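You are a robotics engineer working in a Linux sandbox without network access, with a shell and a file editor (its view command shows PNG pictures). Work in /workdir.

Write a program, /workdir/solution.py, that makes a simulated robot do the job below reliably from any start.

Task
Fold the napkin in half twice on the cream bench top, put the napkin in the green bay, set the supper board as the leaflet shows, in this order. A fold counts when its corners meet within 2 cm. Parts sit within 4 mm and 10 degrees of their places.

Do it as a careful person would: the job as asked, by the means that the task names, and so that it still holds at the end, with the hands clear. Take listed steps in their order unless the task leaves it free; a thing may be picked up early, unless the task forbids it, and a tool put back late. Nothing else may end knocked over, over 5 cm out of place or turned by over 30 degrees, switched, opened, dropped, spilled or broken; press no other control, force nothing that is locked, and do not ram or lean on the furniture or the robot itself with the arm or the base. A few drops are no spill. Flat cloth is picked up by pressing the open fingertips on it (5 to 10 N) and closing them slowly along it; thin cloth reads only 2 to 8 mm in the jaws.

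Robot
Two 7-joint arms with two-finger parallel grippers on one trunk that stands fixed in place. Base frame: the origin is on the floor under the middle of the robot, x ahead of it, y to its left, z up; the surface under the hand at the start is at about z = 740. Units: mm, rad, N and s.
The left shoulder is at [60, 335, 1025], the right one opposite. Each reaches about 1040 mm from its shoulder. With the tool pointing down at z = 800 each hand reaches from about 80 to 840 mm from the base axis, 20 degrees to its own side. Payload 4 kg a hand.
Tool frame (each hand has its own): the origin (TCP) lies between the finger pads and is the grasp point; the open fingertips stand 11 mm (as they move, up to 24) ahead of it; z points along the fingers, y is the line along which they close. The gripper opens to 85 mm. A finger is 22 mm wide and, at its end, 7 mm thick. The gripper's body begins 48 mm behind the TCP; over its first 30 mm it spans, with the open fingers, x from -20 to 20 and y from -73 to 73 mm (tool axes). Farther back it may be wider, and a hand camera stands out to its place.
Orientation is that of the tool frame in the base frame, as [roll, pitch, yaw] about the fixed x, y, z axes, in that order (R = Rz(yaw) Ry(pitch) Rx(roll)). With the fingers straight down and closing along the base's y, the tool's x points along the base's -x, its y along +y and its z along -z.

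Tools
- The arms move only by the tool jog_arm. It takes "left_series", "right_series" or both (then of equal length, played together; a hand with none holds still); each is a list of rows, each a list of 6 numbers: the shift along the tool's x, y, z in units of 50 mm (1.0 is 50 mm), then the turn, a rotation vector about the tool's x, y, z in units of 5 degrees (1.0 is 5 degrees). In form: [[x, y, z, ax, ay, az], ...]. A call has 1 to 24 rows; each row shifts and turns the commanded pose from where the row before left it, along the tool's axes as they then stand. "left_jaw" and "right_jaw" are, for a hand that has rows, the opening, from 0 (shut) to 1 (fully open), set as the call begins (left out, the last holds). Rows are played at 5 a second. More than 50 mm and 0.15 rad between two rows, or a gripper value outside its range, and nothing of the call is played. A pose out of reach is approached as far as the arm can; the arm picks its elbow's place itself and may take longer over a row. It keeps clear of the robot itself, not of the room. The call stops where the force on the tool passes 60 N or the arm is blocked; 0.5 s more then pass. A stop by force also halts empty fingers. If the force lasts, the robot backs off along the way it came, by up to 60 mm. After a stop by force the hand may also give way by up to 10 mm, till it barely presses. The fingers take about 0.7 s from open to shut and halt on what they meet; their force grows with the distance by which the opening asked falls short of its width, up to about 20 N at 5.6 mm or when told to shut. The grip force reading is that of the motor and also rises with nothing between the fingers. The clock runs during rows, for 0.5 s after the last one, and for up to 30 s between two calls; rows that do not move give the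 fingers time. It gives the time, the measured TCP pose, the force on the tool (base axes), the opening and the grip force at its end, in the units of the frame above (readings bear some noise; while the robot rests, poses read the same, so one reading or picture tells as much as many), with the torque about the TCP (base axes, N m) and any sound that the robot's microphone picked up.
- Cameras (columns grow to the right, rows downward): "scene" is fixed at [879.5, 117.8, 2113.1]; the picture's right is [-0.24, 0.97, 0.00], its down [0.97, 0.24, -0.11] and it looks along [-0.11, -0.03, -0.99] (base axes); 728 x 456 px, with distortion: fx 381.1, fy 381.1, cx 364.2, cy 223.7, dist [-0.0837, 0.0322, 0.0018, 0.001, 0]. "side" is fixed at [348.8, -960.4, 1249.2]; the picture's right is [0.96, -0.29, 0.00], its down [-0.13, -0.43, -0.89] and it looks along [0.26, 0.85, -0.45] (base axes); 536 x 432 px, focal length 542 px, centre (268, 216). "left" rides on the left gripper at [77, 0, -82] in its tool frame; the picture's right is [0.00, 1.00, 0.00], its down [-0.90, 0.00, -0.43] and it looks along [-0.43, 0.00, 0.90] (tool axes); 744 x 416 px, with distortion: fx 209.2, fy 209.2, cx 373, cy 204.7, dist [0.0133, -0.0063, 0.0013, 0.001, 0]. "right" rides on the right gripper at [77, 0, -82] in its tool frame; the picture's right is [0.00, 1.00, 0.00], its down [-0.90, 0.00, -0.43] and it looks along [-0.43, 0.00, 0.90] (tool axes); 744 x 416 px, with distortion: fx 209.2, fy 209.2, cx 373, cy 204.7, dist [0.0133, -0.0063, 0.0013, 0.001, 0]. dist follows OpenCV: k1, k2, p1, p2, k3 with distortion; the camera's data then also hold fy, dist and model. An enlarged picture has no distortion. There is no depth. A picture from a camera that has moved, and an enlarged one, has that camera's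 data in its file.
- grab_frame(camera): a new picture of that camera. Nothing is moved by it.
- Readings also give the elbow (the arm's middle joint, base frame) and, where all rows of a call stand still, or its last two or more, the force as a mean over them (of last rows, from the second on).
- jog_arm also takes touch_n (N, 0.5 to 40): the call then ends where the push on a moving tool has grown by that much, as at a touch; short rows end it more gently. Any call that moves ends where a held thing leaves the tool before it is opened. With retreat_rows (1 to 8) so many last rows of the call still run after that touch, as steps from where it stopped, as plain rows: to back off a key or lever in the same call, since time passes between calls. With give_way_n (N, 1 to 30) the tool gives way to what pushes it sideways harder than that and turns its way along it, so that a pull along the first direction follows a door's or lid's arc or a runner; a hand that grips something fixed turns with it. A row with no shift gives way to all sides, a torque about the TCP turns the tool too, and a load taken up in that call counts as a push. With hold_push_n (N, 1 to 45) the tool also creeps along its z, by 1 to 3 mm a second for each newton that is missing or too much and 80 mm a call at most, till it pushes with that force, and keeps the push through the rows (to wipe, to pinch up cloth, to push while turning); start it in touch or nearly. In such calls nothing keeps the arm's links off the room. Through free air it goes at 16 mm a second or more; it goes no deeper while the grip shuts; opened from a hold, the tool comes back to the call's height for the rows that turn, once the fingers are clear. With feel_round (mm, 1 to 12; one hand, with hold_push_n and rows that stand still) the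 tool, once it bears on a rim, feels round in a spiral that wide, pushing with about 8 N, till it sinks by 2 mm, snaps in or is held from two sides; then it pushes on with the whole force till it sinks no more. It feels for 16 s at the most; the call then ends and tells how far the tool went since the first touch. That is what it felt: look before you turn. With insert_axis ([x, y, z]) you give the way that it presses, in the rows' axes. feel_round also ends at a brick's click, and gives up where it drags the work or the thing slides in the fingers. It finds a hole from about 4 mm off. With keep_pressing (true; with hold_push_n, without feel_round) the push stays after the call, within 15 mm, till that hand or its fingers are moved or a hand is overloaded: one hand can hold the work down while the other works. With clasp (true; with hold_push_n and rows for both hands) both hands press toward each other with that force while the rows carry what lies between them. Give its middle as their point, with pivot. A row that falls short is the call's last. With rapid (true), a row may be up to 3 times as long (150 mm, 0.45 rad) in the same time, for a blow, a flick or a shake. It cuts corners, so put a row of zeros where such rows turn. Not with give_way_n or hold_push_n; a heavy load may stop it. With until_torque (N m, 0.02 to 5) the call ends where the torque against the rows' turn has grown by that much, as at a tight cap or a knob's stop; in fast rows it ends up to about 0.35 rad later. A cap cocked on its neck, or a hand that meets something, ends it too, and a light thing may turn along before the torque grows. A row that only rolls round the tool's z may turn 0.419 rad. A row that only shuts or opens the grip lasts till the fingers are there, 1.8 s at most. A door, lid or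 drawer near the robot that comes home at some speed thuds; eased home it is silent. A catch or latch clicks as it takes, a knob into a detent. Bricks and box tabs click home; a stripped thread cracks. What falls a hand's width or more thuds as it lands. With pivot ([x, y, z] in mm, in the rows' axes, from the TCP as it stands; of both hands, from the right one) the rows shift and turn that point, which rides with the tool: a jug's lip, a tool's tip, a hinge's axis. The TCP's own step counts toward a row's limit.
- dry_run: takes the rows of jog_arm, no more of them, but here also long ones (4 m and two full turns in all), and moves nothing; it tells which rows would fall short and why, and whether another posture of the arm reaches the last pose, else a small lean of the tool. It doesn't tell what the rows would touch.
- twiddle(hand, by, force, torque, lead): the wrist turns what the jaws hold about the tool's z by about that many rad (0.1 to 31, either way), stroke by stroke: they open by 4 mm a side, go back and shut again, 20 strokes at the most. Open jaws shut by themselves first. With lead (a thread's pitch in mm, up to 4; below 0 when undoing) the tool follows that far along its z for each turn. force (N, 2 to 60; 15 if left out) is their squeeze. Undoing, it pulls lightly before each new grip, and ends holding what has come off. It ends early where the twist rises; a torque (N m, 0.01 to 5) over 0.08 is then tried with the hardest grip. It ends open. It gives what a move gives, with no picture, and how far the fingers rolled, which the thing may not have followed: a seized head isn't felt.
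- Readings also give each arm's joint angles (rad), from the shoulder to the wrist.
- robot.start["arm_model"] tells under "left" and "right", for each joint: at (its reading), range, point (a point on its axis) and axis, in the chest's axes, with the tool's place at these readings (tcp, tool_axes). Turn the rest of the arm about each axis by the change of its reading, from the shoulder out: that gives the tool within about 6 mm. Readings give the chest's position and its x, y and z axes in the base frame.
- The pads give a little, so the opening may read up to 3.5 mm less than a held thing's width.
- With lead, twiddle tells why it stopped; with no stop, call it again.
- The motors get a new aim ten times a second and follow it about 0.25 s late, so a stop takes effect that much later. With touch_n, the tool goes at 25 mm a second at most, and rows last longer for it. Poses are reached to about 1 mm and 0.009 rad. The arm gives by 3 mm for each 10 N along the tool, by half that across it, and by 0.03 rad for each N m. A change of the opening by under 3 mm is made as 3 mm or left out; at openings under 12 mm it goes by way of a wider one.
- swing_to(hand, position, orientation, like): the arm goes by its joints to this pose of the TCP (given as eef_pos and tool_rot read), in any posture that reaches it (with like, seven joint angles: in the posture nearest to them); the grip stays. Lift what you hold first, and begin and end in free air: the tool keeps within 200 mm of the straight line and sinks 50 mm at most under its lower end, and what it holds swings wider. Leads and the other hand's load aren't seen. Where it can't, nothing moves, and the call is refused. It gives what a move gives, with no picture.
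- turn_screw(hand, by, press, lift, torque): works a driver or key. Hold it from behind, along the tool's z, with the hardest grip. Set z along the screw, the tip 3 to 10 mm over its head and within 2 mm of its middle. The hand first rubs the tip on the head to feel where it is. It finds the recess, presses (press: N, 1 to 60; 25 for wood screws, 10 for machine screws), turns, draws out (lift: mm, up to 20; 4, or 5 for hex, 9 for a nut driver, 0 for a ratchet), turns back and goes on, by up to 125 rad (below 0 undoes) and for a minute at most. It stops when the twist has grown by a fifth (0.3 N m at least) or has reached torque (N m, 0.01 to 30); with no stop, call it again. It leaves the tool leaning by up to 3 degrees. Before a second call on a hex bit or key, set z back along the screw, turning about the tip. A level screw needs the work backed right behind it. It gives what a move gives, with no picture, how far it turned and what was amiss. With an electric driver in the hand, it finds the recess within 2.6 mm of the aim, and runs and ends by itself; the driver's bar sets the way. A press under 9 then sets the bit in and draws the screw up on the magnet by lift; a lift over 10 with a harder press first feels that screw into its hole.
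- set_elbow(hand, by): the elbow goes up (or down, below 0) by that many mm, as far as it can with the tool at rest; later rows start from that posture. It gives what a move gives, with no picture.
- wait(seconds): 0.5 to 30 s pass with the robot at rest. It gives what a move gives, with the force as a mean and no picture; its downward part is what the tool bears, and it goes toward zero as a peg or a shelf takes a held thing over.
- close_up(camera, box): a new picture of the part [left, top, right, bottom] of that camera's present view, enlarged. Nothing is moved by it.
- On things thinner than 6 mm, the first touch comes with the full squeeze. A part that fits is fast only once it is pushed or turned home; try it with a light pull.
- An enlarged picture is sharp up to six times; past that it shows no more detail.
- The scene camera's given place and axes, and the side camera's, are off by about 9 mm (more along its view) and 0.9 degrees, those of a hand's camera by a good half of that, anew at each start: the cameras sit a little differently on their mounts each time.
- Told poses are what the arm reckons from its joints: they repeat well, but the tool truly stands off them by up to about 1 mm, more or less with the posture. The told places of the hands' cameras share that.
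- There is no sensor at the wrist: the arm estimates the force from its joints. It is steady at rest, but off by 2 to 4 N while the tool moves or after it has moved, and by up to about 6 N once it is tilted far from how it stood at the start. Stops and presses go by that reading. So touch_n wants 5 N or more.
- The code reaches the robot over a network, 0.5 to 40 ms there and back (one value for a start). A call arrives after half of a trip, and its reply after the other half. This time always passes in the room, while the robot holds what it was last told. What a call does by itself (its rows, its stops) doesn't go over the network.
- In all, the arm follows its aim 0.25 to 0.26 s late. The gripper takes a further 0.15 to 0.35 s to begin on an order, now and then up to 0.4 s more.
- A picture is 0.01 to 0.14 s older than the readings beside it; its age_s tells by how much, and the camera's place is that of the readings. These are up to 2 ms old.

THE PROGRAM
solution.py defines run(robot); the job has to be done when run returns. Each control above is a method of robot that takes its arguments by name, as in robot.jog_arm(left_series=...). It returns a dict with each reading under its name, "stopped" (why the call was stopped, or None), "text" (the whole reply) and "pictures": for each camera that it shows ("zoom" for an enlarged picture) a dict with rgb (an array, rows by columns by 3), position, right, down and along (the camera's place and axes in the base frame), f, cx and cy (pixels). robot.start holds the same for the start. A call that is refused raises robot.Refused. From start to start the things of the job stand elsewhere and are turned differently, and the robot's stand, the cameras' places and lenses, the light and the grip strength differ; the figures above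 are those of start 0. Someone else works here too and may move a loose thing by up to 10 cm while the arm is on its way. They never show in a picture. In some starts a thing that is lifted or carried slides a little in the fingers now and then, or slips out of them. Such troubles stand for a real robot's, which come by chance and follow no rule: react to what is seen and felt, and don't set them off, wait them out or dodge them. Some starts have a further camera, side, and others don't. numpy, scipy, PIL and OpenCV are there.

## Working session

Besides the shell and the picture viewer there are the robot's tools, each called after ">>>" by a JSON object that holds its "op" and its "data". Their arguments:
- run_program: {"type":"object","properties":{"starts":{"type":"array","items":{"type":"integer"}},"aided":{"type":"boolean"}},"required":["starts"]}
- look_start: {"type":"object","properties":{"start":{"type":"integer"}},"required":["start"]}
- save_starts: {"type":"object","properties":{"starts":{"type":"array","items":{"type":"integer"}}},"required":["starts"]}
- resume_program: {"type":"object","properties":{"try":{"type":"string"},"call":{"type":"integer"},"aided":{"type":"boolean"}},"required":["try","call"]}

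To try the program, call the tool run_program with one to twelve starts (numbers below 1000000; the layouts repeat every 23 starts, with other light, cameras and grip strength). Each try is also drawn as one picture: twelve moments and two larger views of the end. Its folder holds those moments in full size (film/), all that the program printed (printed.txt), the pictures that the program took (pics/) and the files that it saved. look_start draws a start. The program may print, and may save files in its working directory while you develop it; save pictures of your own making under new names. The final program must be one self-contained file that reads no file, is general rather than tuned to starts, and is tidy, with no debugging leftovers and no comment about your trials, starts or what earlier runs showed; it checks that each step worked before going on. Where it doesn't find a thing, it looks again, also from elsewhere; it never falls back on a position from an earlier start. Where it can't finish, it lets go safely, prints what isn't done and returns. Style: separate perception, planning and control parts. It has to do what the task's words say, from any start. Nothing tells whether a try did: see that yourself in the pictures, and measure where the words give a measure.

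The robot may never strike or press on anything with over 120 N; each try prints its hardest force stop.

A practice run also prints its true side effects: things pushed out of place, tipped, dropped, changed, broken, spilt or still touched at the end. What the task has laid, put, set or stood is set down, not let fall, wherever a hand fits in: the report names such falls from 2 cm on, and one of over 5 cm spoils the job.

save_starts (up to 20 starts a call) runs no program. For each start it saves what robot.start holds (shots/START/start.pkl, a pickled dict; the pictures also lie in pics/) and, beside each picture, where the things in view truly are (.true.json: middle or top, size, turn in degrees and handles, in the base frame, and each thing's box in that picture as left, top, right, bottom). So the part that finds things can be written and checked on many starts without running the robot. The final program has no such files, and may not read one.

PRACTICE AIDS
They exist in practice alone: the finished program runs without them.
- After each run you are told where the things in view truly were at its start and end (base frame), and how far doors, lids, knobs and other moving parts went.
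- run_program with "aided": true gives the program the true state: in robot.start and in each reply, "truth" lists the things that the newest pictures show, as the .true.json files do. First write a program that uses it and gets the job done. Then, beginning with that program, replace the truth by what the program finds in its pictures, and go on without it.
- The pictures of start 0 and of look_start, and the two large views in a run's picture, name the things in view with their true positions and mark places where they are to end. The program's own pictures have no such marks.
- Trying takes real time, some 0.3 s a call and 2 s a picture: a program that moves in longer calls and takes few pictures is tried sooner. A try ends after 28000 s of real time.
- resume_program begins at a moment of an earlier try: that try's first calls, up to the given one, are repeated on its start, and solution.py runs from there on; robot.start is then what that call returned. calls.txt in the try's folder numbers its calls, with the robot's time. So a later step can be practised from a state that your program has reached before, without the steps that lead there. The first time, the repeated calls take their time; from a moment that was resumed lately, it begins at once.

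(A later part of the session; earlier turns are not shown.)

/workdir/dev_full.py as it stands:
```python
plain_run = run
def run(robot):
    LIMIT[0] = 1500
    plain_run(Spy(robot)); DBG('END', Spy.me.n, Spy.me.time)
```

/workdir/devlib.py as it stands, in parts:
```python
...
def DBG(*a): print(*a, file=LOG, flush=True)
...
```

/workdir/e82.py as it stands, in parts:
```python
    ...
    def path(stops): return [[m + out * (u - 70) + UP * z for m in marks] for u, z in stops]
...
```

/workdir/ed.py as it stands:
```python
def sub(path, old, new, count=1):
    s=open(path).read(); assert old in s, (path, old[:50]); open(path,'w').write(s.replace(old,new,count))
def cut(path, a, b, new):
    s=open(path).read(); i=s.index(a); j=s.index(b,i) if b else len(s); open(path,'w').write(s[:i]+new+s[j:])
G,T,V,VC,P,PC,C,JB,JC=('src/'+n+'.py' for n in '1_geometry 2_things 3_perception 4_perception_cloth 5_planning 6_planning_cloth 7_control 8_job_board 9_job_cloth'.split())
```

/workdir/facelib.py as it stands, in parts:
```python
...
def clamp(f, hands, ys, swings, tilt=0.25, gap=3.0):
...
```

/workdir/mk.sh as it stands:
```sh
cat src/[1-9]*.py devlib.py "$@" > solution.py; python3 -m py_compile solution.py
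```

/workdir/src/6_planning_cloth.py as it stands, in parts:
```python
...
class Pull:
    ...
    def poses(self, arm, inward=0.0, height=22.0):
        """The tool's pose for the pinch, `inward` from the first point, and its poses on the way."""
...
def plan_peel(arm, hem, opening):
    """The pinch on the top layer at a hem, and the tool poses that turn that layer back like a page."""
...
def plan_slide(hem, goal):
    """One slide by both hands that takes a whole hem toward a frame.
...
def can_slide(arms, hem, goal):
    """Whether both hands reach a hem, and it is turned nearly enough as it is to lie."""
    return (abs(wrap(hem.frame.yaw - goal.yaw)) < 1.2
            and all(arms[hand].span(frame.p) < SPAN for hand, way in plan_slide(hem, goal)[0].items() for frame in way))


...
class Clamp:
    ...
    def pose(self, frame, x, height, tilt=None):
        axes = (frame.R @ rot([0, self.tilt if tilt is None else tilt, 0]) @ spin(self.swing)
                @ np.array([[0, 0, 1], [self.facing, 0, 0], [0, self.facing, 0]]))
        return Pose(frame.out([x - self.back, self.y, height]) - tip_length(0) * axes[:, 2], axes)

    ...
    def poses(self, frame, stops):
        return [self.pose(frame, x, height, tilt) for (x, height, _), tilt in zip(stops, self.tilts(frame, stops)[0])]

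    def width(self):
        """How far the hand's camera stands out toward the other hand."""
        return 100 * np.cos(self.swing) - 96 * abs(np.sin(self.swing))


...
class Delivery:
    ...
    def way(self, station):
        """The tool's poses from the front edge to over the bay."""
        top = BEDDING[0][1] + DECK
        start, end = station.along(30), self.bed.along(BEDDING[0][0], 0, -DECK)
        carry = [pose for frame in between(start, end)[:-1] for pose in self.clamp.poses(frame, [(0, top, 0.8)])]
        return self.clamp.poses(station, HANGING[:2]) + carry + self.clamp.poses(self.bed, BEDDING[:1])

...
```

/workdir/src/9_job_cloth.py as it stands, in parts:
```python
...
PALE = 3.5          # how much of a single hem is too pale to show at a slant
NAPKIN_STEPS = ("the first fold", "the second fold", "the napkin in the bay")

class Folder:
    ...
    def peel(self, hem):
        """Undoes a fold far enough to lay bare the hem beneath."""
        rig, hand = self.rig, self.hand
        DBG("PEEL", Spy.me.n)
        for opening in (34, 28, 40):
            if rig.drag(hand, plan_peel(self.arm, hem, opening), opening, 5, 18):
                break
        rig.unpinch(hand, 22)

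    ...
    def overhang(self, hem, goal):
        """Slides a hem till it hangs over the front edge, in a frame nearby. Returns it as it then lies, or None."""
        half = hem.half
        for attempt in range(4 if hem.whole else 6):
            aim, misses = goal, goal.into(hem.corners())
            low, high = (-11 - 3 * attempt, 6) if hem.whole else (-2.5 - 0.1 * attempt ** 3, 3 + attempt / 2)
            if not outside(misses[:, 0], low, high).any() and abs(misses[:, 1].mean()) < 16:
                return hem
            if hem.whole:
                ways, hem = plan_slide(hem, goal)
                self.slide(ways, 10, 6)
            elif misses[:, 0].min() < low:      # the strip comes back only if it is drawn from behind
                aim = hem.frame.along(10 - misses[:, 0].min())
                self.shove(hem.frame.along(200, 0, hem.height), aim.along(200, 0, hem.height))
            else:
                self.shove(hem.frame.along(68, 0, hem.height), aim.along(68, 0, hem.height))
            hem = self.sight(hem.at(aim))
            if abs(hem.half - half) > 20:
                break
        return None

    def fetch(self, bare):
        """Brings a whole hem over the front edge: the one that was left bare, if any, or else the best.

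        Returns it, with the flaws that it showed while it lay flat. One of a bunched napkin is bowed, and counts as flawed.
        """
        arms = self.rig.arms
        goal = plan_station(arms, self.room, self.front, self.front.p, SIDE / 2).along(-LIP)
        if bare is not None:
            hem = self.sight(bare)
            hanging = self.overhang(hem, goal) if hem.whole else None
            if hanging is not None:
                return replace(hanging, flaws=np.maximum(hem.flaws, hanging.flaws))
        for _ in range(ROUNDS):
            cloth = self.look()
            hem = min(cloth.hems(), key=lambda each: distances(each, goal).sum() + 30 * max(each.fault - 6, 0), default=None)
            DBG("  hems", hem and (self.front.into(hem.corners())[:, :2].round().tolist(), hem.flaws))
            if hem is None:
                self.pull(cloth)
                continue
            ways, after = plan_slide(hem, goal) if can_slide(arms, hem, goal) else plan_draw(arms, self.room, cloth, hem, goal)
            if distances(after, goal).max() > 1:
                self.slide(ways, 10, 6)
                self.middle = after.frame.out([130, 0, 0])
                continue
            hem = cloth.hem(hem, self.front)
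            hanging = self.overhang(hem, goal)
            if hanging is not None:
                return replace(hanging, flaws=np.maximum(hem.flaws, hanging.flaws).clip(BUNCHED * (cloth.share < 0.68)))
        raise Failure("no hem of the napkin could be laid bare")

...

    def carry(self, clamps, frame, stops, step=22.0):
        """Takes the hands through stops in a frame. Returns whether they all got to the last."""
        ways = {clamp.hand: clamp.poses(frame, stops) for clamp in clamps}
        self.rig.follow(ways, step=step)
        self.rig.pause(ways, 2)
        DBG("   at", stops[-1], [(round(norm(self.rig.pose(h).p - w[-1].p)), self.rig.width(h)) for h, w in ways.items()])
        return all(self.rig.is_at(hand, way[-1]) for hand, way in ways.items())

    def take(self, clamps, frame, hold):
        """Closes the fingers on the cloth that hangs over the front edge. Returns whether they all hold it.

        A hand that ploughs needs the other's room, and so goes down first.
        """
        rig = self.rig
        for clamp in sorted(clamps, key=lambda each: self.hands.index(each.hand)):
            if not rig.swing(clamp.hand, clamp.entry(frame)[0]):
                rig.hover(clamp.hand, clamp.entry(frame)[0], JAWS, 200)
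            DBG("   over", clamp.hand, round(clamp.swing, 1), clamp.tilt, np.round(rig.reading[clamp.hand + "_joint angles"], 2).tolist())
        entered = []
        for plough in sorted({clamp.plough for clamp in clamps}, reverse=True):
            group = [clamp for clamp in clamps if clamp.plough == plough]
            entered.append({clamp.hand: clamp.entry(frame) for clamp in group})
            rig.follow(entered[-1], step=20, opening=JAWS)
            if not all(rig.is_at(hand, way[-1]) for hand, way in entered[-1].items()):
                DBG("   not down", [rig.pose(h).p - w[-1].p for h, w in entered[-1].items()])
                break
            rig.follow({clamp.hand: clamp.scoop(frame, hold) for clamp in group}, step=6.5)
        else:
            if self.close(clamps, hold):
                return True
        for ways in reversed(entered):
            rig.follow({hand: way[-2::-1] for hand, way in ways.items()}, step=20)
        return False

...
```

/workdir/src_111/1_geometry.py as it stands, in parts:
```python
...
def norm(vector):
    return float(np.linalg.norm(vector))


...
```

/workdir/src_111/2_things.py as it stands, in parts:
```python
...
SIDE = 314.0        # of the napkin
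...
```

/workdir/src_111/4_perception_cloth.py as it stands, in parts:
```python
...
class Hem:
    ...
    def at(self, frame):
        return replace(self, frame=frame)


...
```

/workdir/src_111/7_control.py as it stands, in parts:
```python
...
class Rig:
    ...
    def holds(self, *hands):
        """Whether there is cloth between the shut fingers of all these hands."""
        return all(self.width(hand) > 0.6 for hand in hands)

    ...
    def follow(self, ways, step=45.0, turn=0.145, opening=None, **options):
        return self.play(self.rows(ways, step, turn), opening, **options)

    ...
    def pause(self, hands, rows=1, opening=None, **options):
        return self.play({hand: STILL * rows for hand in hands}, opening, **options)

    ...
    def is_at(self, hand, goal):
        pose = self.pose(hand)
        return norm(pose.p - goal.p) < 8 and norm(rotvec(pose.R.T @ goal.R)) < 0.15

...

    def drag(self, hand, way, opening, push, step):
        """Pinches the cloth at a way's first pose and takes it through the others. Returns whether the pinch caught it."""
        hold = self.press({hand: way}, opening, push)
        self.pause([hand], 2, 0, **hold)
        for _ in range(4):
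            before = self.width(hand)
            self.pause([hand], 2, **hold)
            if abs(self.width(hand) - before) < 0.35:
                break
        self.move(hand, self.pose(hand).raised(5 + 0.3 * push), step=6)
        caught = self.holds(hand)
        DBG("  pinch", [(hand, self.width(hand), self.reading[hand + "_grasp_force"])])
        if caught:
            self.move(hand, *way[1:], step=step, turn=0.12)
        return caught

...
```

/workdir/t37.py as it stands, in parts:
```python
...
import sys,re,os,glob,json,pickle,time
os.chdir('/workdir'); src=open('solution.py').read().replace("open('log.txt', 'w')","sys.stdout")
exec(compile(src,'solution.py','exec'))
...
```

```bash
cd /workdir; cat > /tmp/e.py <<'EOF'
import sys; sys.path.insert(0,'/workdir')
from ed import *
cut(JC,"    def carry(self, clamps","    def take(self, clamps",'''    def carry(self, clamps, frame, stops, step=22.0):
        """Takes the hands through stops in a frame, leaving out any that an arm balks at. Returns whether they got to the last."""
        rig = self.rig
        while stops:
            ways = {clamp.hand: clamp.poses(frame, stops) for clamp in clamps}
            rig.follow(ways, step=step)
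            rig.pause(ways, 2)
            DBG("   at", stops[-1], [(round(norm(rig.pose(h).p - w[-1].p)), rig.width(h)) for h, w in ways.items()])
            if all(rig.is_at(hand, way[-1]) for hand, way in ways.items()):
                return True
            misses = np.sum([[norm(pose.p - rig.pose(hand).p) for pose in way] for hand, way in ways.items()], axis=0)
            stops = stops[misses.argmin() + 1:]
        return False

''')
sub(JC,'''        for opening in (34, 28, 40):
            if rig.drag(hand, plan_peel(self.arm, hem, opening), opening, 5, 18):
                break''','''        for opening, push in ((34, 5), (26, 4), (40, 5), (22, 3), (30, 6)):
            if rig.drag(hand, plan_peel(self.arm, hem, opening), opening, push, 18, PLEAT if hem.whole else np.inf):
                break''')
sub(JC,"NAPKIN_STEPS =","PLEAT = 2.6         # the most that a pleat of one layer reads in the jaws\nNAPKIN_STEPS =")
sub(C,'''    def drag(self, hand, way, opening, push, step):
        """Pinches the cloth at a way's first pose and takes it through the others. Returns whether the pinch caught it."""''',
'''    def drag(self, hand, way, opening, push, step, thickest=np.inf):
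        """Pinches the cloth at a way's first pose and takes it through the others, unless the pinch is empty or too thick.

        Returns whether it did.
        """''')
sub(C,"caught = self.holds(hand)\n","caught = self.holds(hand) and self.width(hand) < thickest\n")
sub(JC,'''            if hem.whole:
                ways, hem = plan_slide(hem, goal)
''','''            if hem.whole:
                if not can_slide(self.rig.arms, hem, goal):
                    break
                ways, hem = plan_slide(hem, goal)
''')
sub(JC,"hanging = self.overhang(hem, goal) if hem.whole else None","hanging = self.overhang(hem, goal) if hem.half > 0.42 * SIDE else None")
EOF
python3 /tmp/e.py; grep -n "^SIDE\b\|^SIDE \|^STRIP\|^SQUARE\|^HALF_FOLDED\|^INSET" src/*.py; sed -n 1,200p src/8*.py
```

```text
src/2_things.py:8:SIDE = 314.0        # of the napkin
src/2_things.py:11:HALF_FOLDED = 150.5     # from a fold to the edges that meet
src/2_things.py:12:STRIP = (HALF_FOLDED, 308.0)
src/2_things.py:13:SQUARE = (HALF_FOLDED, HALF_FOLDED)
src/2_things.py:15:SQUARE_DIAGONAL = HALF_FOLDED * np.sqrt(2)
src/2_things.py:16:INSET = 33.0        # how far within a corner it is pinched
# ======================================================================================
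# The job
# ======================================================================================

class Workplace:
    """Finds the bench and the board, and calibrates the hands' cameras on the board."""

    def __init__(self, rig):
        self.rig = rig
        rig.rest(*HANDS)
        rough = self.search_board()
        seats = rough.out([105, 0, DECK])
        self.near, self.far = sorted(HANDS, key=lambda hand: norm(seats - rig.arms[hand].shoulder))
        self.board = self.calibrate(rough)
        self.bench = self.locate_bench()

    def search_board(self):
        rig = self.rig
        board = find_board(rig.look("scene"))
        for hand, side in ((hand, side) for side in (0.0, 0.7, -0.7) for hand in HANDS):
            if board is not None:
                return board
            spot = above(rig.arms[hand].shoulder + 650 * toward(side))
            board = find_board(rig.view_from_above(hand, spot, 520, 600))
            rig.rest(hand)
        raise Failure("the supper board was not found")

    def overview(self, hand, board):
        """A view of the whole board, from which the camera's colour cast is taken."""
        rig = self.rig
        view = rig.view_from_above(hand, board.p, 420, 200)
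        rig.tints[hand] += bench_colour(view, board) - BENCH_COLOUR
        return view

    def calibrate(self, board):
        rig, hand = self.rig, self.near
        for _ in range(3):
            views = [self.overview(hand, board)]
            board = find_board(views[0]) or board
            board, _, _ = fit_board(views, board, rig.mounts[hand], (16, 8))
            seats = board.out([105, 0, DECK])
            views += [rig.view_from_above(hand, seats, 260, 105, turn, lean)
                      for turn, lean in ((0, 0.25), (1.2, 0.1), (-1.2, 0.1))]
            board, mount, agree = fit_board(views, board, rig.mounts[hand], (12, 8, 4, 3, 2), free_mount=True)
            if agree > 700:
                break
        else:
            raise Failure("the hand's camera could not be calibrated on the board")
        rig.mounts[hand] = mount
        rig.rest(hand)
        views = [self.overview(self.far, board), rig.view_from_above(self.far, board.p, 300, 140, lean=0.3)]
        _, mount, agree = fit_board(views, board, np.zeros(6), (16, 10, 6, 3, 2), False, True)
        if agree > 250:
            rig.mounts[self.far] = mount
        rig.rest(self.far)
        return board

    def locate_bench(self):
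        """The bench from the fixed camera, shifted by that camera's error at the board."""
        view = self.rig.look("scene")
        seen = find_board(view) or self.board
        self.rig.tints["scene"] += bench_colour(view, seen) - BENCH_COLOUR
        return find_bench(view, seen).moved(self.board.p - seen.p)

    def follow_board(self, hand, point):
        """Follows the board, which is loose, in a hand's view round a point on it. Returns whether it showed."""
        view, fits = self.rig.look(hand, point + lathe(((95, 0),), 8)), []
        for reaches in ((3, 2), (12, 6, 3, 2)):
            board, _, agree = fit_board([view], self.board, self.rig.mounts[hand], reaches)
            DBG("  refit", reaches, agree, board.p - self.board.p)
            fits.append((agree, board))
            if agree > 100:
                break
        agree, board = max(fits, key=price)
        if agree > 55:
            self.board = board
        return agree > 55

    def relocate_board(self, hand):
        """Finds the board anew, wherever it has been pushed."""
        rig = self.rig
        rig.rest(other(hand))
        whole = rig.view_from_above(hand, self.board.p, 440, 290)
        board = find_board(whole) or self.board
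        close = rig.view_from_above(hand, board.out([105, 0, DECK]), 280, 130, lean=0.25)
        board, _, agree = fit_board([whole, close], board, rig.mounts[hand], (16, 8, 4, 2))
        DBG("  relocated", agree, board.p - self.board.p)
        if agree > 120:
            self.board = board


@dataclass
class Hold:
    """A part in a hand: its pose in the tool, and that pose as the hand's camera alone would have it."""
    step: Step
    plan: Transfer
    shape: Kind
    pose: Pose
    seen: Pose


class Setter:
    """Sets the loose parts on the board."""

    def __init__(self, place):
        self.place, self.rig = place, place.rig
        self.loose, self.phantoms = [], []
        self.seated = {}    # the part that each finished step has set
        self.free_spot = None

    def world(self, without=None):
        parts = [part for part in (*self.loose, *self.seated.values()) if part is not without]
        return Surroundings(self.place.bench, self.place.board, parts)

    def follow_board(self, hand, step, empty=False):
        """Keeps up with the board, and with what stands on it, near a step's seat. An empty hand may go and search for it."""
        place, before = self.place, self.place.board
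        if not place.follow_board(hand, step.pose(before).p) and empty:
            back = self.rig.pose(hand)
            place.relocate_board(hand)
            self.rig.travel(hand, back)
            self.rig.pause([hand])
        if norm(step.pose(place.board).p - step.pose(before).p) > 2:
            for part in self.seated.values():
                part.pose = place.board @ before.inverse() @ part.pose

    def add_loose(self, part):
        self.loose = [old for old in self.loose if not same_spot(old, part)] + [part]

    def note(self, view):
        """Brings the list of loose parts up to date with a view."""
        for part in find_parts(view, self.place.board):
            on_bench = np.all(np.abs(self.place.bench.into(part.pose.p)[:2]) < np.array(BENCH_SIZE) / 2 + 10)
            doubtful = part.support < 0.45 and any(same_spot(part, ghost) for ghost in self.phantoms)
            if on_bench and not doubtful and not any(same_spot(part, done) for done in self.seated.values()):
                self.add_loose(part)

    def survey(self, wanted):
        """Looks over the bench from one place after another till the wanted kinds are found."""
        board, bench = self.place.board, self.place.bench
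        middle = bench.into(board.p)
        spots = ((-120, 70), (-40, -240), (-150, -120), (-100, 260), (80, -280), (0, 0), (-150, -330), (60, 300))
        for x, y in spots:
            spot = bench.out(middle + [x, y, 0])
            hand = min(HANDS, key=lambda name: norm(spot - self.rig.arms[name].shoulder)
                       + 150 * (name != self.place.near))
            self.rig.rest(other(hand))
            self.note(self.rig.view_from_above(hand, spot, 400, 230))
            if all(sum(part.kind is kind for part in self.loose) >= wanted.count(kind) for kind in wanted):
                return

    def seat_pose(self, step):
        """Where a part belongs; one that goes on another follows that one's place."""
        pose = step.pose(self.place.board)
        if step.stacked:
            pose.p[:2] = self.seated[LEAFLET[LEAFLET.index(step) - 1]].pose.p[:2]
        return pose

    def next_stop(self, step, part):
        """The step itself; but a part that may lie askew on the board is first stood on the bench."""
        board = self.place.board
        if (self.free_spot is None or not floor_height(board, part.pose.p)
                or norm(part.pose.p - step.pose(board).p) < 2.0 or part.pose.p[2] > TOP + DECK + RIM):
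            return step
        return Step(step.kind, tuple(board.into(self.free_spot.p)), play=0, turn=self.free_spot.yaw - board.yaw)

    def sight(self, hand, part):
        """A close look at a resting part. Returns it as it lies, or None if it isn't there."""
        view = self.rig.look(hand, surround(part, 17))
        return with_star_turn(view, track_part(view, part, resting_motions(part.kind)))

    def approach(self, step):
        """Brings a hand over the part, as it lies when the hand gets there.

        Returns the part, the step that it takes next, and the plan for that.
        """
        rig, kind = self.rig, step.kind
        for _ in range(8):
            if not any(part.kind is kind for part in self.loose):
                self.survey([kind])
            part = max((part for part in self.loose if part.kind is kind),
                       key=lambda part: part.support, default=None)
            if part is None:
                break
            plan = plan_transfer(rig.arms, self.world(part), part, self.seat_pose(self.next_stop(step, part)))
            rig.rest(other(plan.hand))
            rig.travel(plan.hand, plan.grasp(part).raised(HOVER), opening=kind.grip_width + SPARE)
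            rig.pause([plan.hand])
            self.loose.remove(part)
            self.note(rig.look(plan.hand, part.pose.p + lathe(((150, 0),), 8)))
            close = self.sight(plan.hand, part)
            DBG("  approach", kind.name, plan.hand, close and (close.pose.p - part.pose.p, round(close.support, 2)))
            if close is not None:
                self.add_loose(close)
                stop, arm = self.next_stop(step, close), {plan.hand: rig.arms[plan.hand]}
                return close, stop, plan_transfer(arm, self.world(close), close, self.seat_pose(stop))
            self.phantoms.append(part)
        raise Failure(f"the {kind.name} was not found")

    def pick(self, step):
```

```bash
cd /workdir; sh mk.sh dev_full.py
```

```text
(no output)
```

>>> {"op": "run_program", "data": {"starts": [255,259,260,261,262,264,265,267,268,269,270,271], "aided": true}}

```text
start 255: the program ran to its end; ended at 729 s after 509 calls; force stops 0; side effects: none; picture: runs/113_start255/film.png
truly, at the start (base frame, mm): napkin middle [653.0, 288.0, 755.0], its own corners [[676.0, 315.0, 741.0], [737.0, 261.0, 741.0], [672.0, 187.0, 741.0], [540.0, 365.0, 741.0]], 32% lying open; cream bench top top [840.0, 30.0, 740.0], turned -90.0 degrees; green bay top [730.0, -40.0, 752.0], turned -90.0 degrees; milk bottle middle [766.0, -468.0, 786.0], turned -176.0 degrees; candle holder middle [545.0, -58.0, 757.0], turned -55.0 degrees; clementine middle [576.0, 104.0, 760.0], turned 109.0 degrees; mince pie middle [565.0, -148.0, 751.0], turned -52.0 degrees; mince pie middle [569.0, -241.0, 751.0], turned -81.0 degrees; candle middle [594.0, -491.0, 766.0], turned 140.0 degrees; candle ring middle [688.0, 112.0, 744.0], turned -69.0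 degrees; carrot middle [694.0, -386.0, 749.0], turned -1.0 degrees; candle rest middle [555.0, -390.0, 748.0], turned -90.0 degrees; supper board middle [730.0, -140.0, 753.0], turned -90.0 degrees
truly, at the end (base frame, mm): napkin middle [726.0, -49.0, 754.0], its own corners [[653.0, -127.0, 756.0], [652.0, -123.0, 757.0], [651.0, -127.0, 753.0], [648.0, -127.0, 754.0]], 27% lying open; cream bench top top [840.0, 30.0, 740.0], turned -90.0 degrees; green bay top [730.0, -40.0, 752.0], turned -90.0 degrees; milk bottle middle [798.0, -190.0, 798.0], turned -153.0 degrees; candle holder middle [797.0, -300.0, 769.0], turned -96.0 degrees; clementine middle [765.0, -245.0, 772.0], turned 72.0 degrees; mince pie middle [717.0, -301.0, 763.0], turned -90.0 degrees; mince pie middle [718.0, -190.0, 763.0], turned -162.0 degrees; candle middle [797.0, -300.0, 796.0], turned 162.0 degrees; candle ring middle [796.0, -300.0, 790.0], turned -92.0 degrees; carrot middle [652.0, -246.0, 761.0], turned -90.0 degrees

start 259: the program ran to its end; ended at 737 s after 518 calls; force stops 0; side effects: none; picture: runs/113_start259/film.png
truly, at the start (base frame, mm): napkin middle [654.0, 384.0, 755.0], its own corners [[666.0, 423.0, 741.0], [736.0, 400.0, 748.0], [720.0, 277.0, 742.0], [533.0, 435.0, 741.0]], 34% lying open; cream bench top top [840.0, 130.0, 740.0], turned -90.0 degrees; green bay top [730.0, 60.0, 752.0], turned -90.0 degrees; milk bottle middle [773.0, -344.0, 786.0], turned 29.0 degrees; candle holder middle [575.0, 221.0, 757.0], turned -179.0 degrees; clementine middle [559.0, -67.0, 760.0], turned -16.0 degrees; mince pie middle [558.0, -204.0, 751.0], turned 167.0 degrees; mince pie middle [630.0, -401.0, 751.0], turned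 -57.0 degrees; candle middle [594.0, -136.0, 766.0], turned -63.0 degrees; candle ring middle [549.0, 19.0, 744.0], turned 142.0 degrees; carrot middle [648.0, -315.0, 749.0], turned -11.0 degrees; candle rest middle [555.0, -290.0, 748.0], turned -90.0 degrees; supper board middle [730.0, -40.0, 753.0], turned -90.0 degrees
truly, at the end (base frame, mm): napkin middle [723.0, 70.0, 754.0], its own corners [[644.0, 140.0, 756.0], [647.0, 139.0, 757.0], [646.0, 146.0, 753.0], [646.0, 148.0, 754.0]], 27% lying open; cream bench top top [840.0, 130.0, 740.0], turned -90.0 degrees; green bay top [730.0, 60.0, 752.0], turned -90.0 degrees; milk bottle middle [798.0, -91.0, 798.0], turned 46.0 degrees; candle holder middle [798.0, -200.0, 769.0], turned 115.0 degrees; clementine middle [765.0, -145.0, 772.0], turned -23.0 degrees; mince pie middle [718.0, -200.0, 763.0], turned -163.0 degrees; mince pie middle [718.0, -90.0, 763.0], turned 55.0 degrees; candle middle [797.0, -200.0, 796.0], turned -69.0 degrees; candle ring middle [797.0, -201.0, 790.0], turned 90.0 degrees; carrot middle [651.0, -145.0, 761.0], turned -90.0 degrees

start 260: the program ran to its end; ended at 748 s after 514 calls; force stops 0; side effects: none; picture: runs/113_start260/film.png
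truly, at the start (base frame, mm): napkin middle [649.0, 192.0, 755.0], its own corners [[659.0, 237.0, 741.0], [735.0, 202.0, 746.0], [721.0, 75.0, 745.0], [511.0, 228.0, 741.0]], 37% lying open; cream bench top top [840.0, -70.0, 740.0], turned -90.0 degrees; green bay top [730.0, -140.0, 752.0], turned -90.0 degrees; milk bottle middle [568.0, -401.0, 786.0], turned -45.0 degrees; candle holder middle [524.0, -99.0, 757.0], turned -80.0 degrees; clementine middle [558.0, -193.0, 760.0], turned 37.0 degrees; mince pie middle [568.0, -293.0, 751.0], turned -105.0 degrees; mince pie middle [590.0, -588.0, 751.0], turned 111.0 degrees; candle middle [855.0, -500.0, 766.0], turned 33.0 degrees; candle ring middle [570.0, -35.0, 744.0], turned -85.0 degrees; carrot middle [712.0, -516.0, 749.0], turned -10.0 degrees; candle rest middle [555.0, -490.0, 748.0], turned -90.0 degrees; supper board middle [730.0, -240.0, 753.0], turned -90.0 degrees
truly, at the end (base frame, mm): napkin middle [727.0, -132.0, 754.0], its own corners [[646.0, -63.0, 757.0], [650.0, -61.0, 757.0], [648.0, -57.0, 753.0], [648.0, -56.0, 755.0]], 26% lying open; cream bench top top [840.0, -70.0, 740.0], turned -90.0 degrees; green bay top [730.0, -140.0, 752.0], turned -90.0 degrees; milk bottle middle [797.0, -290.0, 798.0], turned -33.0 degrees; candle holder middle [798.0, -400.0, 769.0], turned -128.0 degrees; clementine middle [765.0, -346.0, 772.0], turned 18.0 degrees; mince pie middle [717.0, -400.0, 763.0], turned -89.0 degrees; mince pie middle [718.0, -289.0, 763.0], turned 54.0 degrees; candle middle [799.0, -400.0, 796.0], turned 27.0 degrees; candle ring middle [799.0, -401.0, 790.0], turned -91.0 degrees; carrot middle [652.0, -345.0, 761.0], turned -90.0 degrees; candle rest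 middle [555.0, -490.0, 748.0], turned -90.0 degrees

start 261: the program ran to its end; ended at 729 s after 522 calls; force stops 0; side effects: none; picture: runs/113_start261/film.png
truly, at the start (base frame, mm): napkin middle [660.0, 403.0, 755.0], its own corners [[689.0, 443.0, 741.0], [745.0, 377.0, 743.0], [669.0, 308.0, 741.0], [543.0, 480.0, 741.0]], 37% lying open; cream bench top top [840.0, 130.0, 740.0], turned -90.0 degrees; green bay top [730.0, 60.0, 752.0], turned -90.0 degrees; milk bottle middle [545.0, -205.0, 786.0], turned 152.0 degrees; candle holder middle [557.0, 162.0, 757.0], turned -35.0 degrees; clementine middle [516.0, -15.0, 760.0], turned 139.0 degrees; mince pie middle [545.0, -128.0, 751.0], turned -96.0 degrees; mince pie middle [637.0, -373.0, 751.0], turned 87.0 degrees; candle middle [595.0, 33.0, 766.0], turned 41.0 degrees; candle ring middle [528.0, 69.0, 744.0], turned 59.0 degrees; carrot middle [674.0, -282.0, 749.0], turned -3.0 degrees; candle rest middle [555.0, -290.0, 748.0], turned -90.0 degrees; supper board middle [730.0, -40.0, 753.0], turned -90.0 degrees
truly, at the end (base frame, mm): napkin middle [724.0, 66.0, 754.0], its own corners [[647.0, 137.0, 754.0], [650.0, 140.0, 761.0], [648.0, 145.0, 754.0], [648.0, 144.0, 755.0]], 26% lying open; cream bench top top [840.0, 130.0, 740.0], turned -90.0 degrees; green bay top [730.0, 60.0, 752.0], turned -90.0 degrees; milk bottle middle [798.0, -90.0, 798.0], turned 152.0 degrees; candle holder middle [799.0, -201.0, 769.0], turned -101.0 degrees; clementine middle [765.0, -145.0, 772.0], turned 120.0 degrees; mince pie middle [717.0, -200.0, 763.0], turned -162.0 degrees; mince pie middle [718.0, -91.0, 763.0], turned -161.0 degrees; candle middle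 [799.0, -201.0, 796.0], turned 29.0 degrees; candle ring middle [799.0, -200.0, 790.0], turned 28.0 degrees; carrot middle [652.0, -146.0, 761.0], turned -90.0 degrees

start 262: the program ran to its end; ended at 756 s after 541 calls; force stops 0; side effects: none; picture: runs/113_start262/film.png
truly, at the start (base frame, mm): napkin middle [692.0, 393.0, 757.0], its own corners [[718.0, 434.0, 741.0], [776.0, 372.0, 752.0], [712.0, 326.0, 741.0], [578.0, 474.0, 741.0]], 32% lying open; cream bench top top [840.0, 130.0, 740.0], turned -90.0 degrees; green bay top [730.0, 60.0, 752.0], turned -90.0 degrees; milk bottle middle [576.0, -398.0, 786.0], turned -138.0 degrees; candle holder middle [544.0, 67.0, 757.0], turned -37.0 degrees; clementine middle [568.0, -17.0, 760.0], turned -148.0 degrees; mince pie middle [576.0, -121.0, 751.0], turned 172.0 degrees; mince pie middle [695.0, -391.0, 751.0], turned -126.0 degrees; candle middle [843.0, -342.0, 766.0], turned 44.0 degrees; candle ring middle [605.0, 215.0, 744.0], turned 100.0 degrees; carrot middle [681.0, -294.0, 749.0], turned 10.0 degrees; candle rest middle [555.0, -290.0, 748.0], turned -90.0 degrees; supper board middle [730.0, -40.0, 753.0], turned -90.0 degrees
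truly, at the end (base frame, mm): napkin middle [721.0, 69.0, 754.0], its own corners [[645.0, 142.0, 756.0], [645.0, 139.0, 759.0], [644.0, 147.0, 754.0], [644.0, 149.0, 755.0]], 27% lying open; cream bench top top [840.0, 130.0, 740.0], turned -90.0 degrees; green bay top [730.0, 60.0, 752.0], turned -90.0 degrees; milk bottle middle [797.0, -90.0, 798.0], turned -115.0 degrees; candle holder middle [798.0, -201.0, 769.0], turned -96.0 degrees; clementine middle [765.0, -145.0, 772.0], turned -160.0 degrees; mince pie middle [718.0, -200.0, 763.0], turned -160.0 degrees; mince pie middle [718.0, -91.0, 763.0], turned -18.0 degrees; candle middle [798.0, -201.0, 796.0], turned 56.0 degrees; candle ring middle [798.0, -201.0, 790.0], turned 89.0 degrees; carrot middle [652.0, -145.0, 761.0], turned -90.0 degrees

start 264: the program ran to its end; ended at 733 s after 507 calls; force stops 0; side effects: none; picture: runs/113_start264/film.png
truly, at the start (base frame, mm): napkin middle [694.0, 276.0, 755.0], its own corners [[724.0, 315.0, 741.0], [779.0, 255.0, 745.0], [718.0, 152.0, 743.0], [599.0, 364.0, 741.0]], 33% lying open; cream bench top top [840.0, 30.0, 740.0], turned -90.0 degrees; green bay top [730.0, -40.0, 752.0], turned -90.0 degrees; milk bottle middle [604.0, -476.0, 786.0], turned 127.0 degrees; candle holder middle [582.0, -57.0, 757.0], turned 175.0 degrees; clementine middle [544.0, -134.0, 760.0], turned -94.0 degrees; mince pie middle [569.0, -215.0, 751.0], turned 65.0 degrees; mince pie middle [552.0, -315.0, 751.0], turned 88.0 degrees; candle middle [772.0, -388.0, 766.0], turned 94.0 degrees; candle ring middle [560.0, 22.0, 744.0], turned 45.0 degrees; carrot middle [710.0, -460.0, 749.0], turned 9.0 degrees; candle rest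 middle [555.0, -390.0, 748.0], turned -90.0 degrees; supper board middle [730.0, -140.0, 753.0], turned -90.0 degrees
truly, at the end (base frame, mm): napkin middle [723.0, -32.0, 754.0], its own corners [[643.0, 40.0, 755.0], [646.0, 40.0, 756.0], [647.0, 43.0, 753.0], [647.0, 43.0, 754.0]], 26% lying open; cream bench top top [840.0, 30.0, 740.0], turned -90.0 degrees; green bay top [730.0, -40.0, 752.0], turned -90.0 degrees; milk bottle middle [797.0, -191.0, 798.0], turned 149.0 degrees; candle holder middle [797.0, -301.0, 769.0], turned 127.0 degrees; clementine middle [765.0, -245.0, 772.0], turned -112.0 degrees; mince pie middle [718.0, -300.0, 763.0], turned 54.0 degrees; mince pie middle [719.0, -190.0, 763.0], turned -161.0 degrees; candle middle [797.0, -301.0, 796.0], turned 106.0 degrees; candle ring middle [797.0, -301.0, 790.0], turned 28.0 degrees; carrot middle [652.0, -245.0, 761.0], turned -90.0 degrees

start 265: the program ran to its end; ended at 832 s after 565 calls; force stops 0; side effects: none; picture: runs/113_start265/film.png
truly, at the start (base frame, mm): napkin middle [661.0, 313.0, 756.0], its own corners [[699.0, 333.0, 741.0], [721.0, 259.0, 745.0], [661.0, 201.0, 741.0], [578.0, 415.0, 741.0]], 32% lying open; cream bench top top [840.0, 30.0, 740.0], turned -90.0 degrees; green bay top [730.0, -40.0, 752.0], turned -90.0 degrees; milk bottle middle [887.0, -368.0, 786.0], turned 152.0 degrees; candle holder middle [542.0, -38.0, 757.0], turned 69.0 degrees; clementine middle [566.0, -192.0, 760.0], turned -112.0 degrees; mince pie middle [614.0, -462.0, 751.0], turned 16.0 degrees; mince pie middle [557.0, -276.0, 751.0], turned -27.0 degrees; candle middle [800.0, -379.0, 766.0], turned -31.0 degrees; candle ring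 middle [537.0, 49.0, 744.0], turned 36.0 degrees; carrot middle [656.0, -388.0, 749.0], turned 1.0 degrees; candle rest middle [555.0, -390.0, 748.0], turned -90.0 degrees; supper board middle [730.0, -140.0, 753.0], turned -90.0 degrees
truly, at the end (base frame, mm): napkin middle [725.0, -31.0, 754.0], its own corners [[648.0, 45.0, 758.0], [649.0, 42.0, 758.0], [652.0, 41.0, 758.0], [645.0, 43.0, 753.0]], 27% lying open; cream bench top top [840.0, 30.0, 740.0], turned -90.0 degrees; green bay top [730.0, -40.0, 752.0], turned -90.0 degrees; milk bottle middle [798.0, -189.0, 798.0], turned 164.0 degrees; candle holder middle [797.0, -300.0, 769.0], turned 35.0 degrees; clementine middle [765.0, -245.0, 772.0], turned -125.0 degrees; mince pie middle [718.0, -300.0, 763.0], turned 55.0 degrees; mince pie middle [718.0, -190.0, 763.0], turned -90.0 degrees; candle middle [797.0, -300.0, 796.0], turned -8.0 degrees; candle ring middle [796.0, -300.0, 790.0], turned 31.0 degrees; carrot middle [652.0, -246.0, 761.0], turned -90.0 degrees

start 267: the program ran to its end; ended at 822 s after 577 calls; force stops 1, the hardest at 60 N; side effects: none; picture: runs/113_start267/film.png
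truly, at the start (base frame, mm): napkin middle [694.0, 251.0, 756.0], its own corners [[720.0, 286.0, 741.0], [774.0, 223.0, 747.0], [716.0, 141.0, 741.0], [591.0, 336.0, 741.0]], 36% lying open; cream bench top top [840.0, 30.0, 740.0], turned -90.0 degrees; green bay top [730.0, -40.0, 752.0], turned -90.0 degrees; milk bottle middle [871.0, -485.0, 786.0], turned -128.0 degrees; candle holder middle [554.0, -31.0, 757.0], turned -26.0 degrees; clementine middle [560.0, -184.0, 760.0], turned -33.0 degrees; mince pie middle [750.0, -488.0, 751.0], turned 84.0 degrees; mince pie middle [547.0, -307.0, 751.0], turned 68.0 degrees; candle middle [859.0, -392.0, 766.0], turned 101.0 degrees; candle ring middle [519.0, 95.0, 744.0], turned -33.0 degrees; carrot middle [756.0, -383.0, 749.0], turned -1.0 degrees; candle rest middle [555.0, -390.0, 748.0], turned -90.0 degrees; supper board middle [730.0, -140.0, 753.0], turned -90.0 degrees
truly, at the end (base frame, mm): napkin middle [725.0, -32.0, 754.0], its own corners [[645.0, 38.0, 756.0], [648.0, 40.0, 757.0], [647.0, 44.0, 753.0], [649.0, 45.0, 753.0]], 27% lying open; cream bench top top [840.0, 30.0, 740.0], turned -90.0 degrees; green bay top [730.0, -40.0, 752.0], turned -90.0 degrees; milk bottle middle [799.0, -190.0, 798.0], turned -105.0 degrees; candle holder middle [797.0, -299.0, 769.0], turned -67.0 degrees; clementine middle [765.0, -245.0, 772.0], turned -45.0 degrees; mince pie middle [718.0, -299.0, 763.0], turned 126.0 degrees; mince pie middle [718.0, -189.0, 763.0], turned -18.0 degrees; candle middle [797.0, -299.0, 796.0], turned 107.0 degrees; candle ring middle [797.0, -300.0, 790.0], turned -92.0 degrees; carrot middle [651.0, -244.0, 761.0], turned -90.0 degrees

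start 268: the program ran to its end; ended at 870 s after 609 calls; force stops 0; side effects: none; picture: runs/113_start268/film.png
truly, at the start (base frame, mm): napkin middle [678.0, 380.0, 755.0], its own corners [[689.0, 426.0, 741.0], [766.0, 390.0, 741.0], [739.0, 265.0, 741.0], [550.0, 437.0, 741.0]], 35% lying open; cream bench top top [840.0, 130.0, 740.0], turned -90.0 degrees; green bay top [739.0, -119.0, 752.0], turned 85.0 degrees; milk bottle middle [865.0, -383.0, 786.0], turned -39.0 degrees; candle holder middle [581.0, 87.0, 757.0], turned -80.0 degrees; clementine middle [540.0, -89.0, 760.0], turned -168.0 degrees; mince pie middle [696.0, -371.0, 751.0], turned 137.0 degrees; mince pie middle [575.0, -176.0, 751.0], turned -79.0 degrees; candle middle [511.0, -29.0, 766.0], turned -147.0 degrees; candle ring middle [562.0, 232.0, 744.0], turned -71.0 degrees; carrot middle [727.0, -264.0, 749.0], turned 0.0 degrees; candle rest middle [555.0, -290.0, 748.0], turned -90.0 degrees
truly, at the end (base frame, mm): napkin middle [733.0, -112.0, 754.0], its own corners [[664.0, -31.0, 757.0], [665.0, -32.0, 758.0], [663.0, -30.0, 753.0], [663.0, -27.0, 754.0]], 26% lying open; cream bench top top [840.0, 130.0, 740.0], turned -90.0 degrees; green bay top [739.0, -119.0, 752.0], turned 85.0 degrees; milk bottle middle [684.0, 37.0, 798.0], turned -2.0 degrees; candle holder middle [695.0, 146.0, 769.0], turned -78.0 degrees; clementine middle [723.0, 89.0, 772.0], turned -149.0 degrees; mince pie middle [764.0, 30.0, 763.0], turned -133.0 degrees; mince pie middle [774.0, 140.0, 763.0], turned -60.0 degrees; candle middle [694.0, 146.0, 796.0], turned -129.0 degrees; candle ring middle [694.0, 146.0, 790.0], turned -97.0 degrees; carrot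 middle [838.0, 79.0, 761.0], turned 88.0 degrees

start 269: the program ran to its end; ended at 785 s after 534 calls; force stops 0; side effects: none; picture: runs/113_start269/film.png
truly, at the start (base frame, mm): napkin middle [653.0, 305.0, 755.0], its own corners [[686.0, 340.0, 740.0], [725.0, 260.0, 745.0], [661.0, 202.0, 741.0], [544.0, 399.0, 741.0]], 34% lying open; cream bench top top [840.0, 30.0, 740.0], turned -90.0 degrees; green bay top [730.0, -40.0, 752.0], turned -90.0 degrees; milk bottle middle [809.0, -423.0, 786.0], turned -115.0 degrees; candle holder middle [572.0, 5.0, 757.0], turned 126.0 degrees; clementine middle [555.0, -91.0, 760.0], turned -69.0 degrees; mince pie middle [566.0, -188.0, 751.0], turned 15.0 degrees; mince pie middle [564.0, -297.0, 751.0], turned -47.0 degrees; candle middle [573.0, -398.0, 766.0], turned 118.0 degrees; candle ring middle [577.0, 83.0, 744.0], turned 88.0 degrees; carrot middle [697.0, -406.0, 749.0], turned 31.0 degrees; candle rest middle [597.0, -418.0, 748.0], turned -116.0 degrees; supper board middle [730.0, -140.0, 753.0], turned -90.0 degrees
truly, at the end (base frame, mm): napkin middle [721.0, -32.0, 754.0], its own corners [[642.0, 39.0, 755.0], [646.0, 42.0, 759.0], [644.0, 44.0, 753.0], [644.0, 44.0, 754.0]], 26% lying open; cream bench top top [840.0, 30.0, 740.0], turned -90.0 degrees; green bay top [730.0, -40.0, 752.0], turned -90.0 degrees; milk bottle middle [797.0, -190.0, 798.0], turned -97.0 degrees; candle holder middle [797.0, -301.0, 769.0], turned 79.0 degrees; clementine middle [765.0, -245.0, 772.0], turned -87.0 degrees; mince pie middle [718.0, -191.0, 763.0], turned -90.0 degrees; mince pie middle [718.0, -299.0, 763.0], turned -18.0 degrees; candle middle [797.0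, -301.0, 796.0], turned 129.0 degrees; candle ring middle [797.0, -300.0, 790.0], turned 32.0 degrees; carrot middle [652.0, -245.0, 761.0], turned -90.0 degrees

start 270: the program ran to its end; ended at 798 s after 550 calls; force stops 0; side effects: none; picture: runs/113_start270/film.png
truly, at the start (base frame, mm): napkin middle [644.0, 260.0, 755.0], its own corners [[670.0, 288.0, 741.0], [725.0, 228.0, 747.0], [664.0, 151.0, 741.0], [547.0, 359.0, 741.0]], 33% lying open; cream bench top top [840.0, -20.0, 740.0], turned -90.0 degrees; green bay top [730.0, -90.0, 752.0], turned -90.0 degrees; milk bottle middle [884.0, -475.0, 786.0], turned -41.0 degrees; candle holder middle [565.0, -53.0, 757.0], turned -102.0 degrees; clementine middle [572.0, 39.0, 760.0], turned -131.0 degrees; mince pie middle [616.0, -540.0, 751.0], turned 102.0 degrees; mince pie middle [782.0, -507.0, 751.0], turned 149.0 degrees; candle middle [552.0, -322.0, 766.0], turned -117.0 degrees; candle ring middle [542.0, -196.0, 744.0], turned -119.0 degrees; carrot middle [662.0, -458.0, 749.0], turned 9.0 degrees; candle rest middle [555.0, -440.0, 748.0], turned -90.0 degrees; supper board middle [730.0, -190.0, 753.0], turned -90.0 degrees
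truly, at the end (base frame, mm): napkin middle [722.0, -99.0, 754.0], its own corners [[652.0, -177.0, 754.0], [648.0, -174.0, 756.0], [645.0, -174.0, 753.0], [646.0, -174.0, 754.0]], 26% lying open; cream bench top top [840.0, -20.0, 740.0], turned -90.0 degrees; green bay top [730.0, -90.0, 752.0], turned -90.0 degrees; milk bottle middle [798.0, -239.0, 798.0], turned -36.0 degrees; candle holder middle [797.0, -349.0, 769.0], turned -152.0 degrees; clementine middle [765.0, -295.0, 772.0], turned -167.0 degrees; mince pie middle [719.0, -350.0, 763.0], turned 126.0 degrees; mince pie middle [718.0, -239.0, 763.0], turned 126.0 degrees; candle middle [797.0, -349.0, 796.0], turned -117.0 degrees; candle ring middle [796.0, -349.0, 790.0], turned -148.0 degrees; carrot middle [652.0, -295.0, 761.0], turned -90.0 degrees; candle rest middle [555.0, -440.0, 748.0], turned -90.0 degrees

start 271: the program ran to its end; ended at 792 s after 555 calls; force stops 0; side effects: none; picture: runs/113_start271/film.png
truly, at the start (base frame, mm): napkin middle [682.0, 228.0, 756.0], its own corners [[714.0, 276.0, 741.0], [754.0, 191.0, 743.0], [693.0, 154.0, 741.0], [586.0, 336.0, 741.0]], 33% lying open; cream bench top top [840.0, -70.0, 740.0], turned -90.0 degrees; green bay top [730.0, -140.0, 752.0], turned -90.0 degrees; milk bottle middle [878.0, -549.0, 786.0], turned 5.0 degrees; candle holder middle [545.0, -153.0, 757.0], turned 11.0 degrees; clementine middle [553.0, -233.0, 760.0], turned -90.0 degrees; mince pie middle [537.0, -352.0, 751.0], turned -63.0 degrees; mince pie middle [782.0, -513.0, 751.0], turned 120.0 degrees; candle middle [610.0, -549.0, 766.0], turned -123.0 degrees; candle ring middle [545.0, 40.0, 744.0], turned 165.0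 degrees; carrot middle [656.0, -494.0, 749.0], turned 1.0 degrees; candle rest middle [555.0, -490.0, 748.0], turned -90.0 degrees; supper board middle [730.0, -240.0, 753.0], turned -90.0 degrees
truly, at the end (base frame, mm): napkin middle [726.0, -146.0, 754.0], its own corners [[654.0, -226.0, 753.0], [652.0, -222.0, 758.0], [652.0, -223.0, 753.0], [651.0, -223.0, 753.0]], 26% lying open; cream bench top top [840.0, -70.0, 740.0], turned -90.0 degrees; green bay top [730.0, -140.0, 752.0], turned -90.0 degrees; milk bottle middle [798.0, -291.0, 798.0], turned 16.0 degrees; candle holder middle [797.0, -399.0, 769.0], turned -26.0 degrees; clementine middle [764.0, -345.0, 772.0], turned -102.0 degrees; mince pie middle [718.0, -400.0, 763.0], turned -90.0 degrees; mince pie middle [718.0, -290.0, 763.0], turned 54.0 degrees; candle middle [797.0, -400.0, 796.0], turned -106.0 degrees; candle ring middle [797.0, -400.0, 790.0], turned 149.0 degrees; carrot middle [651.0, -345.0, 761.0], turned -89.0 degrees; candle rest middle [555.0, -490.0, 748.0], turned -90.0 degrees
```

```bash
cd /workdir; python3 lg.py 113 | sed 's/<[^>]*>//g' | tr -d '\n' | sed 's/DO@[0-9]*/\n/g' | sed 's/  */ /g; s/TA@[0-9]* //g; s/del:[^ ]* //; s/W[0-9./]* //g' | cut -c1-250; grep -n -B8 -A8 "STOP.*60\|STOP.*force" runs/113_start267/log.txt | cut -c1-200
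```

```text
255 pull sl1 sl2 h[2,0] L[1,1] F1@116[2,2,2]=2/3 sl1 TU@124 h[1,1] sl1 h[1,1] L[4,2] F2@174[1,1]=5 sl1 dia(3,0,0) ob4 BAY [ 4.3 -2.6] 1 -16 4 =5 
 pull MISS sl1 sl2 h[3,0] L[3,4] F1@124[2,1,3]=2/4 sl1 TU@132 h[1,1] sl1 h[1,1] L[4,2] F2@181[2,1]=9 sl1 dia(3,-2,0) ob6 BAY [-6.2 -2.9] 2 -11 3 =9 
 pull sl2 sl2 h[2,0] L[3,3] F1@122[3,2,3]=2/5 sl1 TU@130 h[3,0] sl1 h[2,1] L[2,2] F2@178[2,1]=5 sl1 dia(3,-1,0) ob5 BAY [-5.3 1.4] 3 -11 3 =6 
 pull sl1 sl2 h[2,0] L[2,4] F1@115[3,3,4]=9/1 sl1 TU@123 h[2,1] sl1 h[1,2] L[2,2] F2@172[2,1]=7 sl1 dia(2,-2,0) ob5 BAY [-2.9 -2.8] 0 -15 3 =8 
 !STOP 303 row 4 (right hand): the held thing 262 pull sl1 sl2 h[1,1] L[3,2] F1@119[3,1,2]=7/4 sl1 TU@127 h[1,0] sl1 h[2,0] L[5,2] F2@177[1,1]=9 sl1 dia(2,2,0) ob4 BAY [-5.9 -5.8] 0 -12 3 =10 
 pull sl1 sl2 h[1,0] L[3,3] F1@115[3,2,2]=3/3 sl1 TU@123 h[2,0] sl1 h[2,0] L[3,1] F2@173[2,1]=8 sl1 dia(2,-2,0) ob5 BAY [-4.6 -3. ] 1 -14 1 =5 
 pull !STOP 58 row 21 (left hand): the held thing l sl2 pull sl1 sl2 sl2 h[1,2] L[2,4] F1@174[2,2,3]=10/3 sl1 TU@182 h[1,0] sl1 h[1,1] L[6,2] F2@232[1,1]=7 sl1 dia(1,-3,0) ob7 BAY [-6.2 -3.4] 1 -12 1 =8 
 pull !STOP 57 row 2 (left hand): the held thing le MISS sl1 sl2 sl2 h[2,0] !STOP 122 row 4 (left hand): the force on the L[3,1] F1@151[2,2,3]=3/3 sl1 TU@159 h[2,1] sl1 h[2,1] L[2,1] F2@209[1,1]=9 sl1 dia(3,-2,0) ob7 BAY [-5.7 -1.4] 2 -11 2 =8 
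 pull sl1 sl2 h[2,1] L[1,1] F1@129[2,1,2]=3/5 sl1 TU@137 h[2,2] sl1 h[1,2] L[5,2] F2@186[1,1]=5 sl1 dia(2,0,0) ob5 BAY [3.5 2.9] 0 -15 2 =6 
 !STOP 281 row 4 (right hand): the held thing !STOP 325 row 4 (left hand): the held thing l !STOP 326 row 2 (left hand): the held thing l269 pull sl1 sl2 sl2 h[2,0] L[4,1] F1@144[2,2,2]=6/3 sl1 TU@152 h[2,1] sl1 h[2,1] L[2,1] F2@200[1,2]=6 sl1 dia(2,
 pull !STOP 59 row 2 (left hand): the held thing le MISS sl2 sl2 sl2 h[2,0] L[2,2] F1@158[2,3,3]=4/3 sl1 TU@166 h[3,1] sl1 h[2,1] L[2,3] F2@216[2,2]=10 sl1 dia(2,-5,0) ob6 BAY [ 3.1 -4.6] 0 -14 1 =7 
 !STOP 344 row 4 (right hand): the held thing !STOP 346 row 4 (right hand): the held thing 271 pull pull sl2 sl2 sl2 h[2,0] L[4,1] F1@162[3,1,2]=5/3 sl1 TU@170 h[2,1] sl1 h[2,1] L[2,1] F2@219[1,2]=7 sl1 dia(1,-1,0) ob4 BAY [ 1.5 -2.6] 1 -16 1 =6 
24-   press 0.7000000000000001 [(array([0.1, 0.2, 3.1]), [0.0, -1.3, 4.9], 9), (array([ 0.5, -0.1,  1.3]), [-2.9, -0.5, 6.8], 0)]
25-   NOTE 111 {'right hand out of reach, approached as far as the arm can': 'row 3 (row 3: joint 4 at its end (1 is at the shoulder); short by 21.0 mm and 0.0 rad)'}
26-   NOTE 112 {'right hand out of reach, approached as far as the arm can': 'row 1 (row 1: joint 4 at its end (1 is at the shoulder); short by 33.0 mm and 0.052 rad)'}
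27-   NOTE 113 {'right hand out of reach, approached as far as the arm can': 'row 1 (row 1: joint 4 at its end (1 is at the shoulder); short by 21.0 mm and 0.0 rad)'}
28-o04 t207 n117 0.86 CUT box 284 304 | -173,234,1 -371,190,-8 -374,506,-9 -61,503,3 
29-  hem [[-24.0, 284.0], [-23.0, -25.0]] [2. 0.] [[177,15,1],[-20,-30,-8],[-26,286,-9],[287,284,3]]
30-   over right 0.1 0.25 [1.37, 0.9, 0.11, 1.36, 1.3, 0.94, -0.57]
31-   over left -0.2 0.25 [-1.86, 1.11, -1.36, 2.28, 2.3, 0.08, 0.45]
32:   STOP 122 row 4 (left hand): the force on the tool passed its limit at 60 N (the readings are 
33-   NOTE 122 {'stops so far': '1, the hardest at 60 N'}
34-   NOTE 123 {'stops so far': '1, the hardest at 60 N'}
35-   NOTE 124 {'stops so far': '1, the hardest at 60 N'}
36-   NOTE 125 {'stops so far': '1, the hardest at 60 N'}
37-   NOTE 126 {'stops so far': '1, the hardest at 60 N'}
38-   NOTE 127 {'stops so far': '1, the hardest at 60 N'}
39-   shut [(1.5, array([0.5, 0.5, 0.7]), [1.4, -1.5, 3.1]), (1.5, array([0.7, 0.6, 2.3]), [-2.4, -5.1, 8.9])] s00  z 1 6 6 2  [[177,16,1],[-23,-29,6],[-28,286,6],[287,284,2]]
40-TAKEN 128
```

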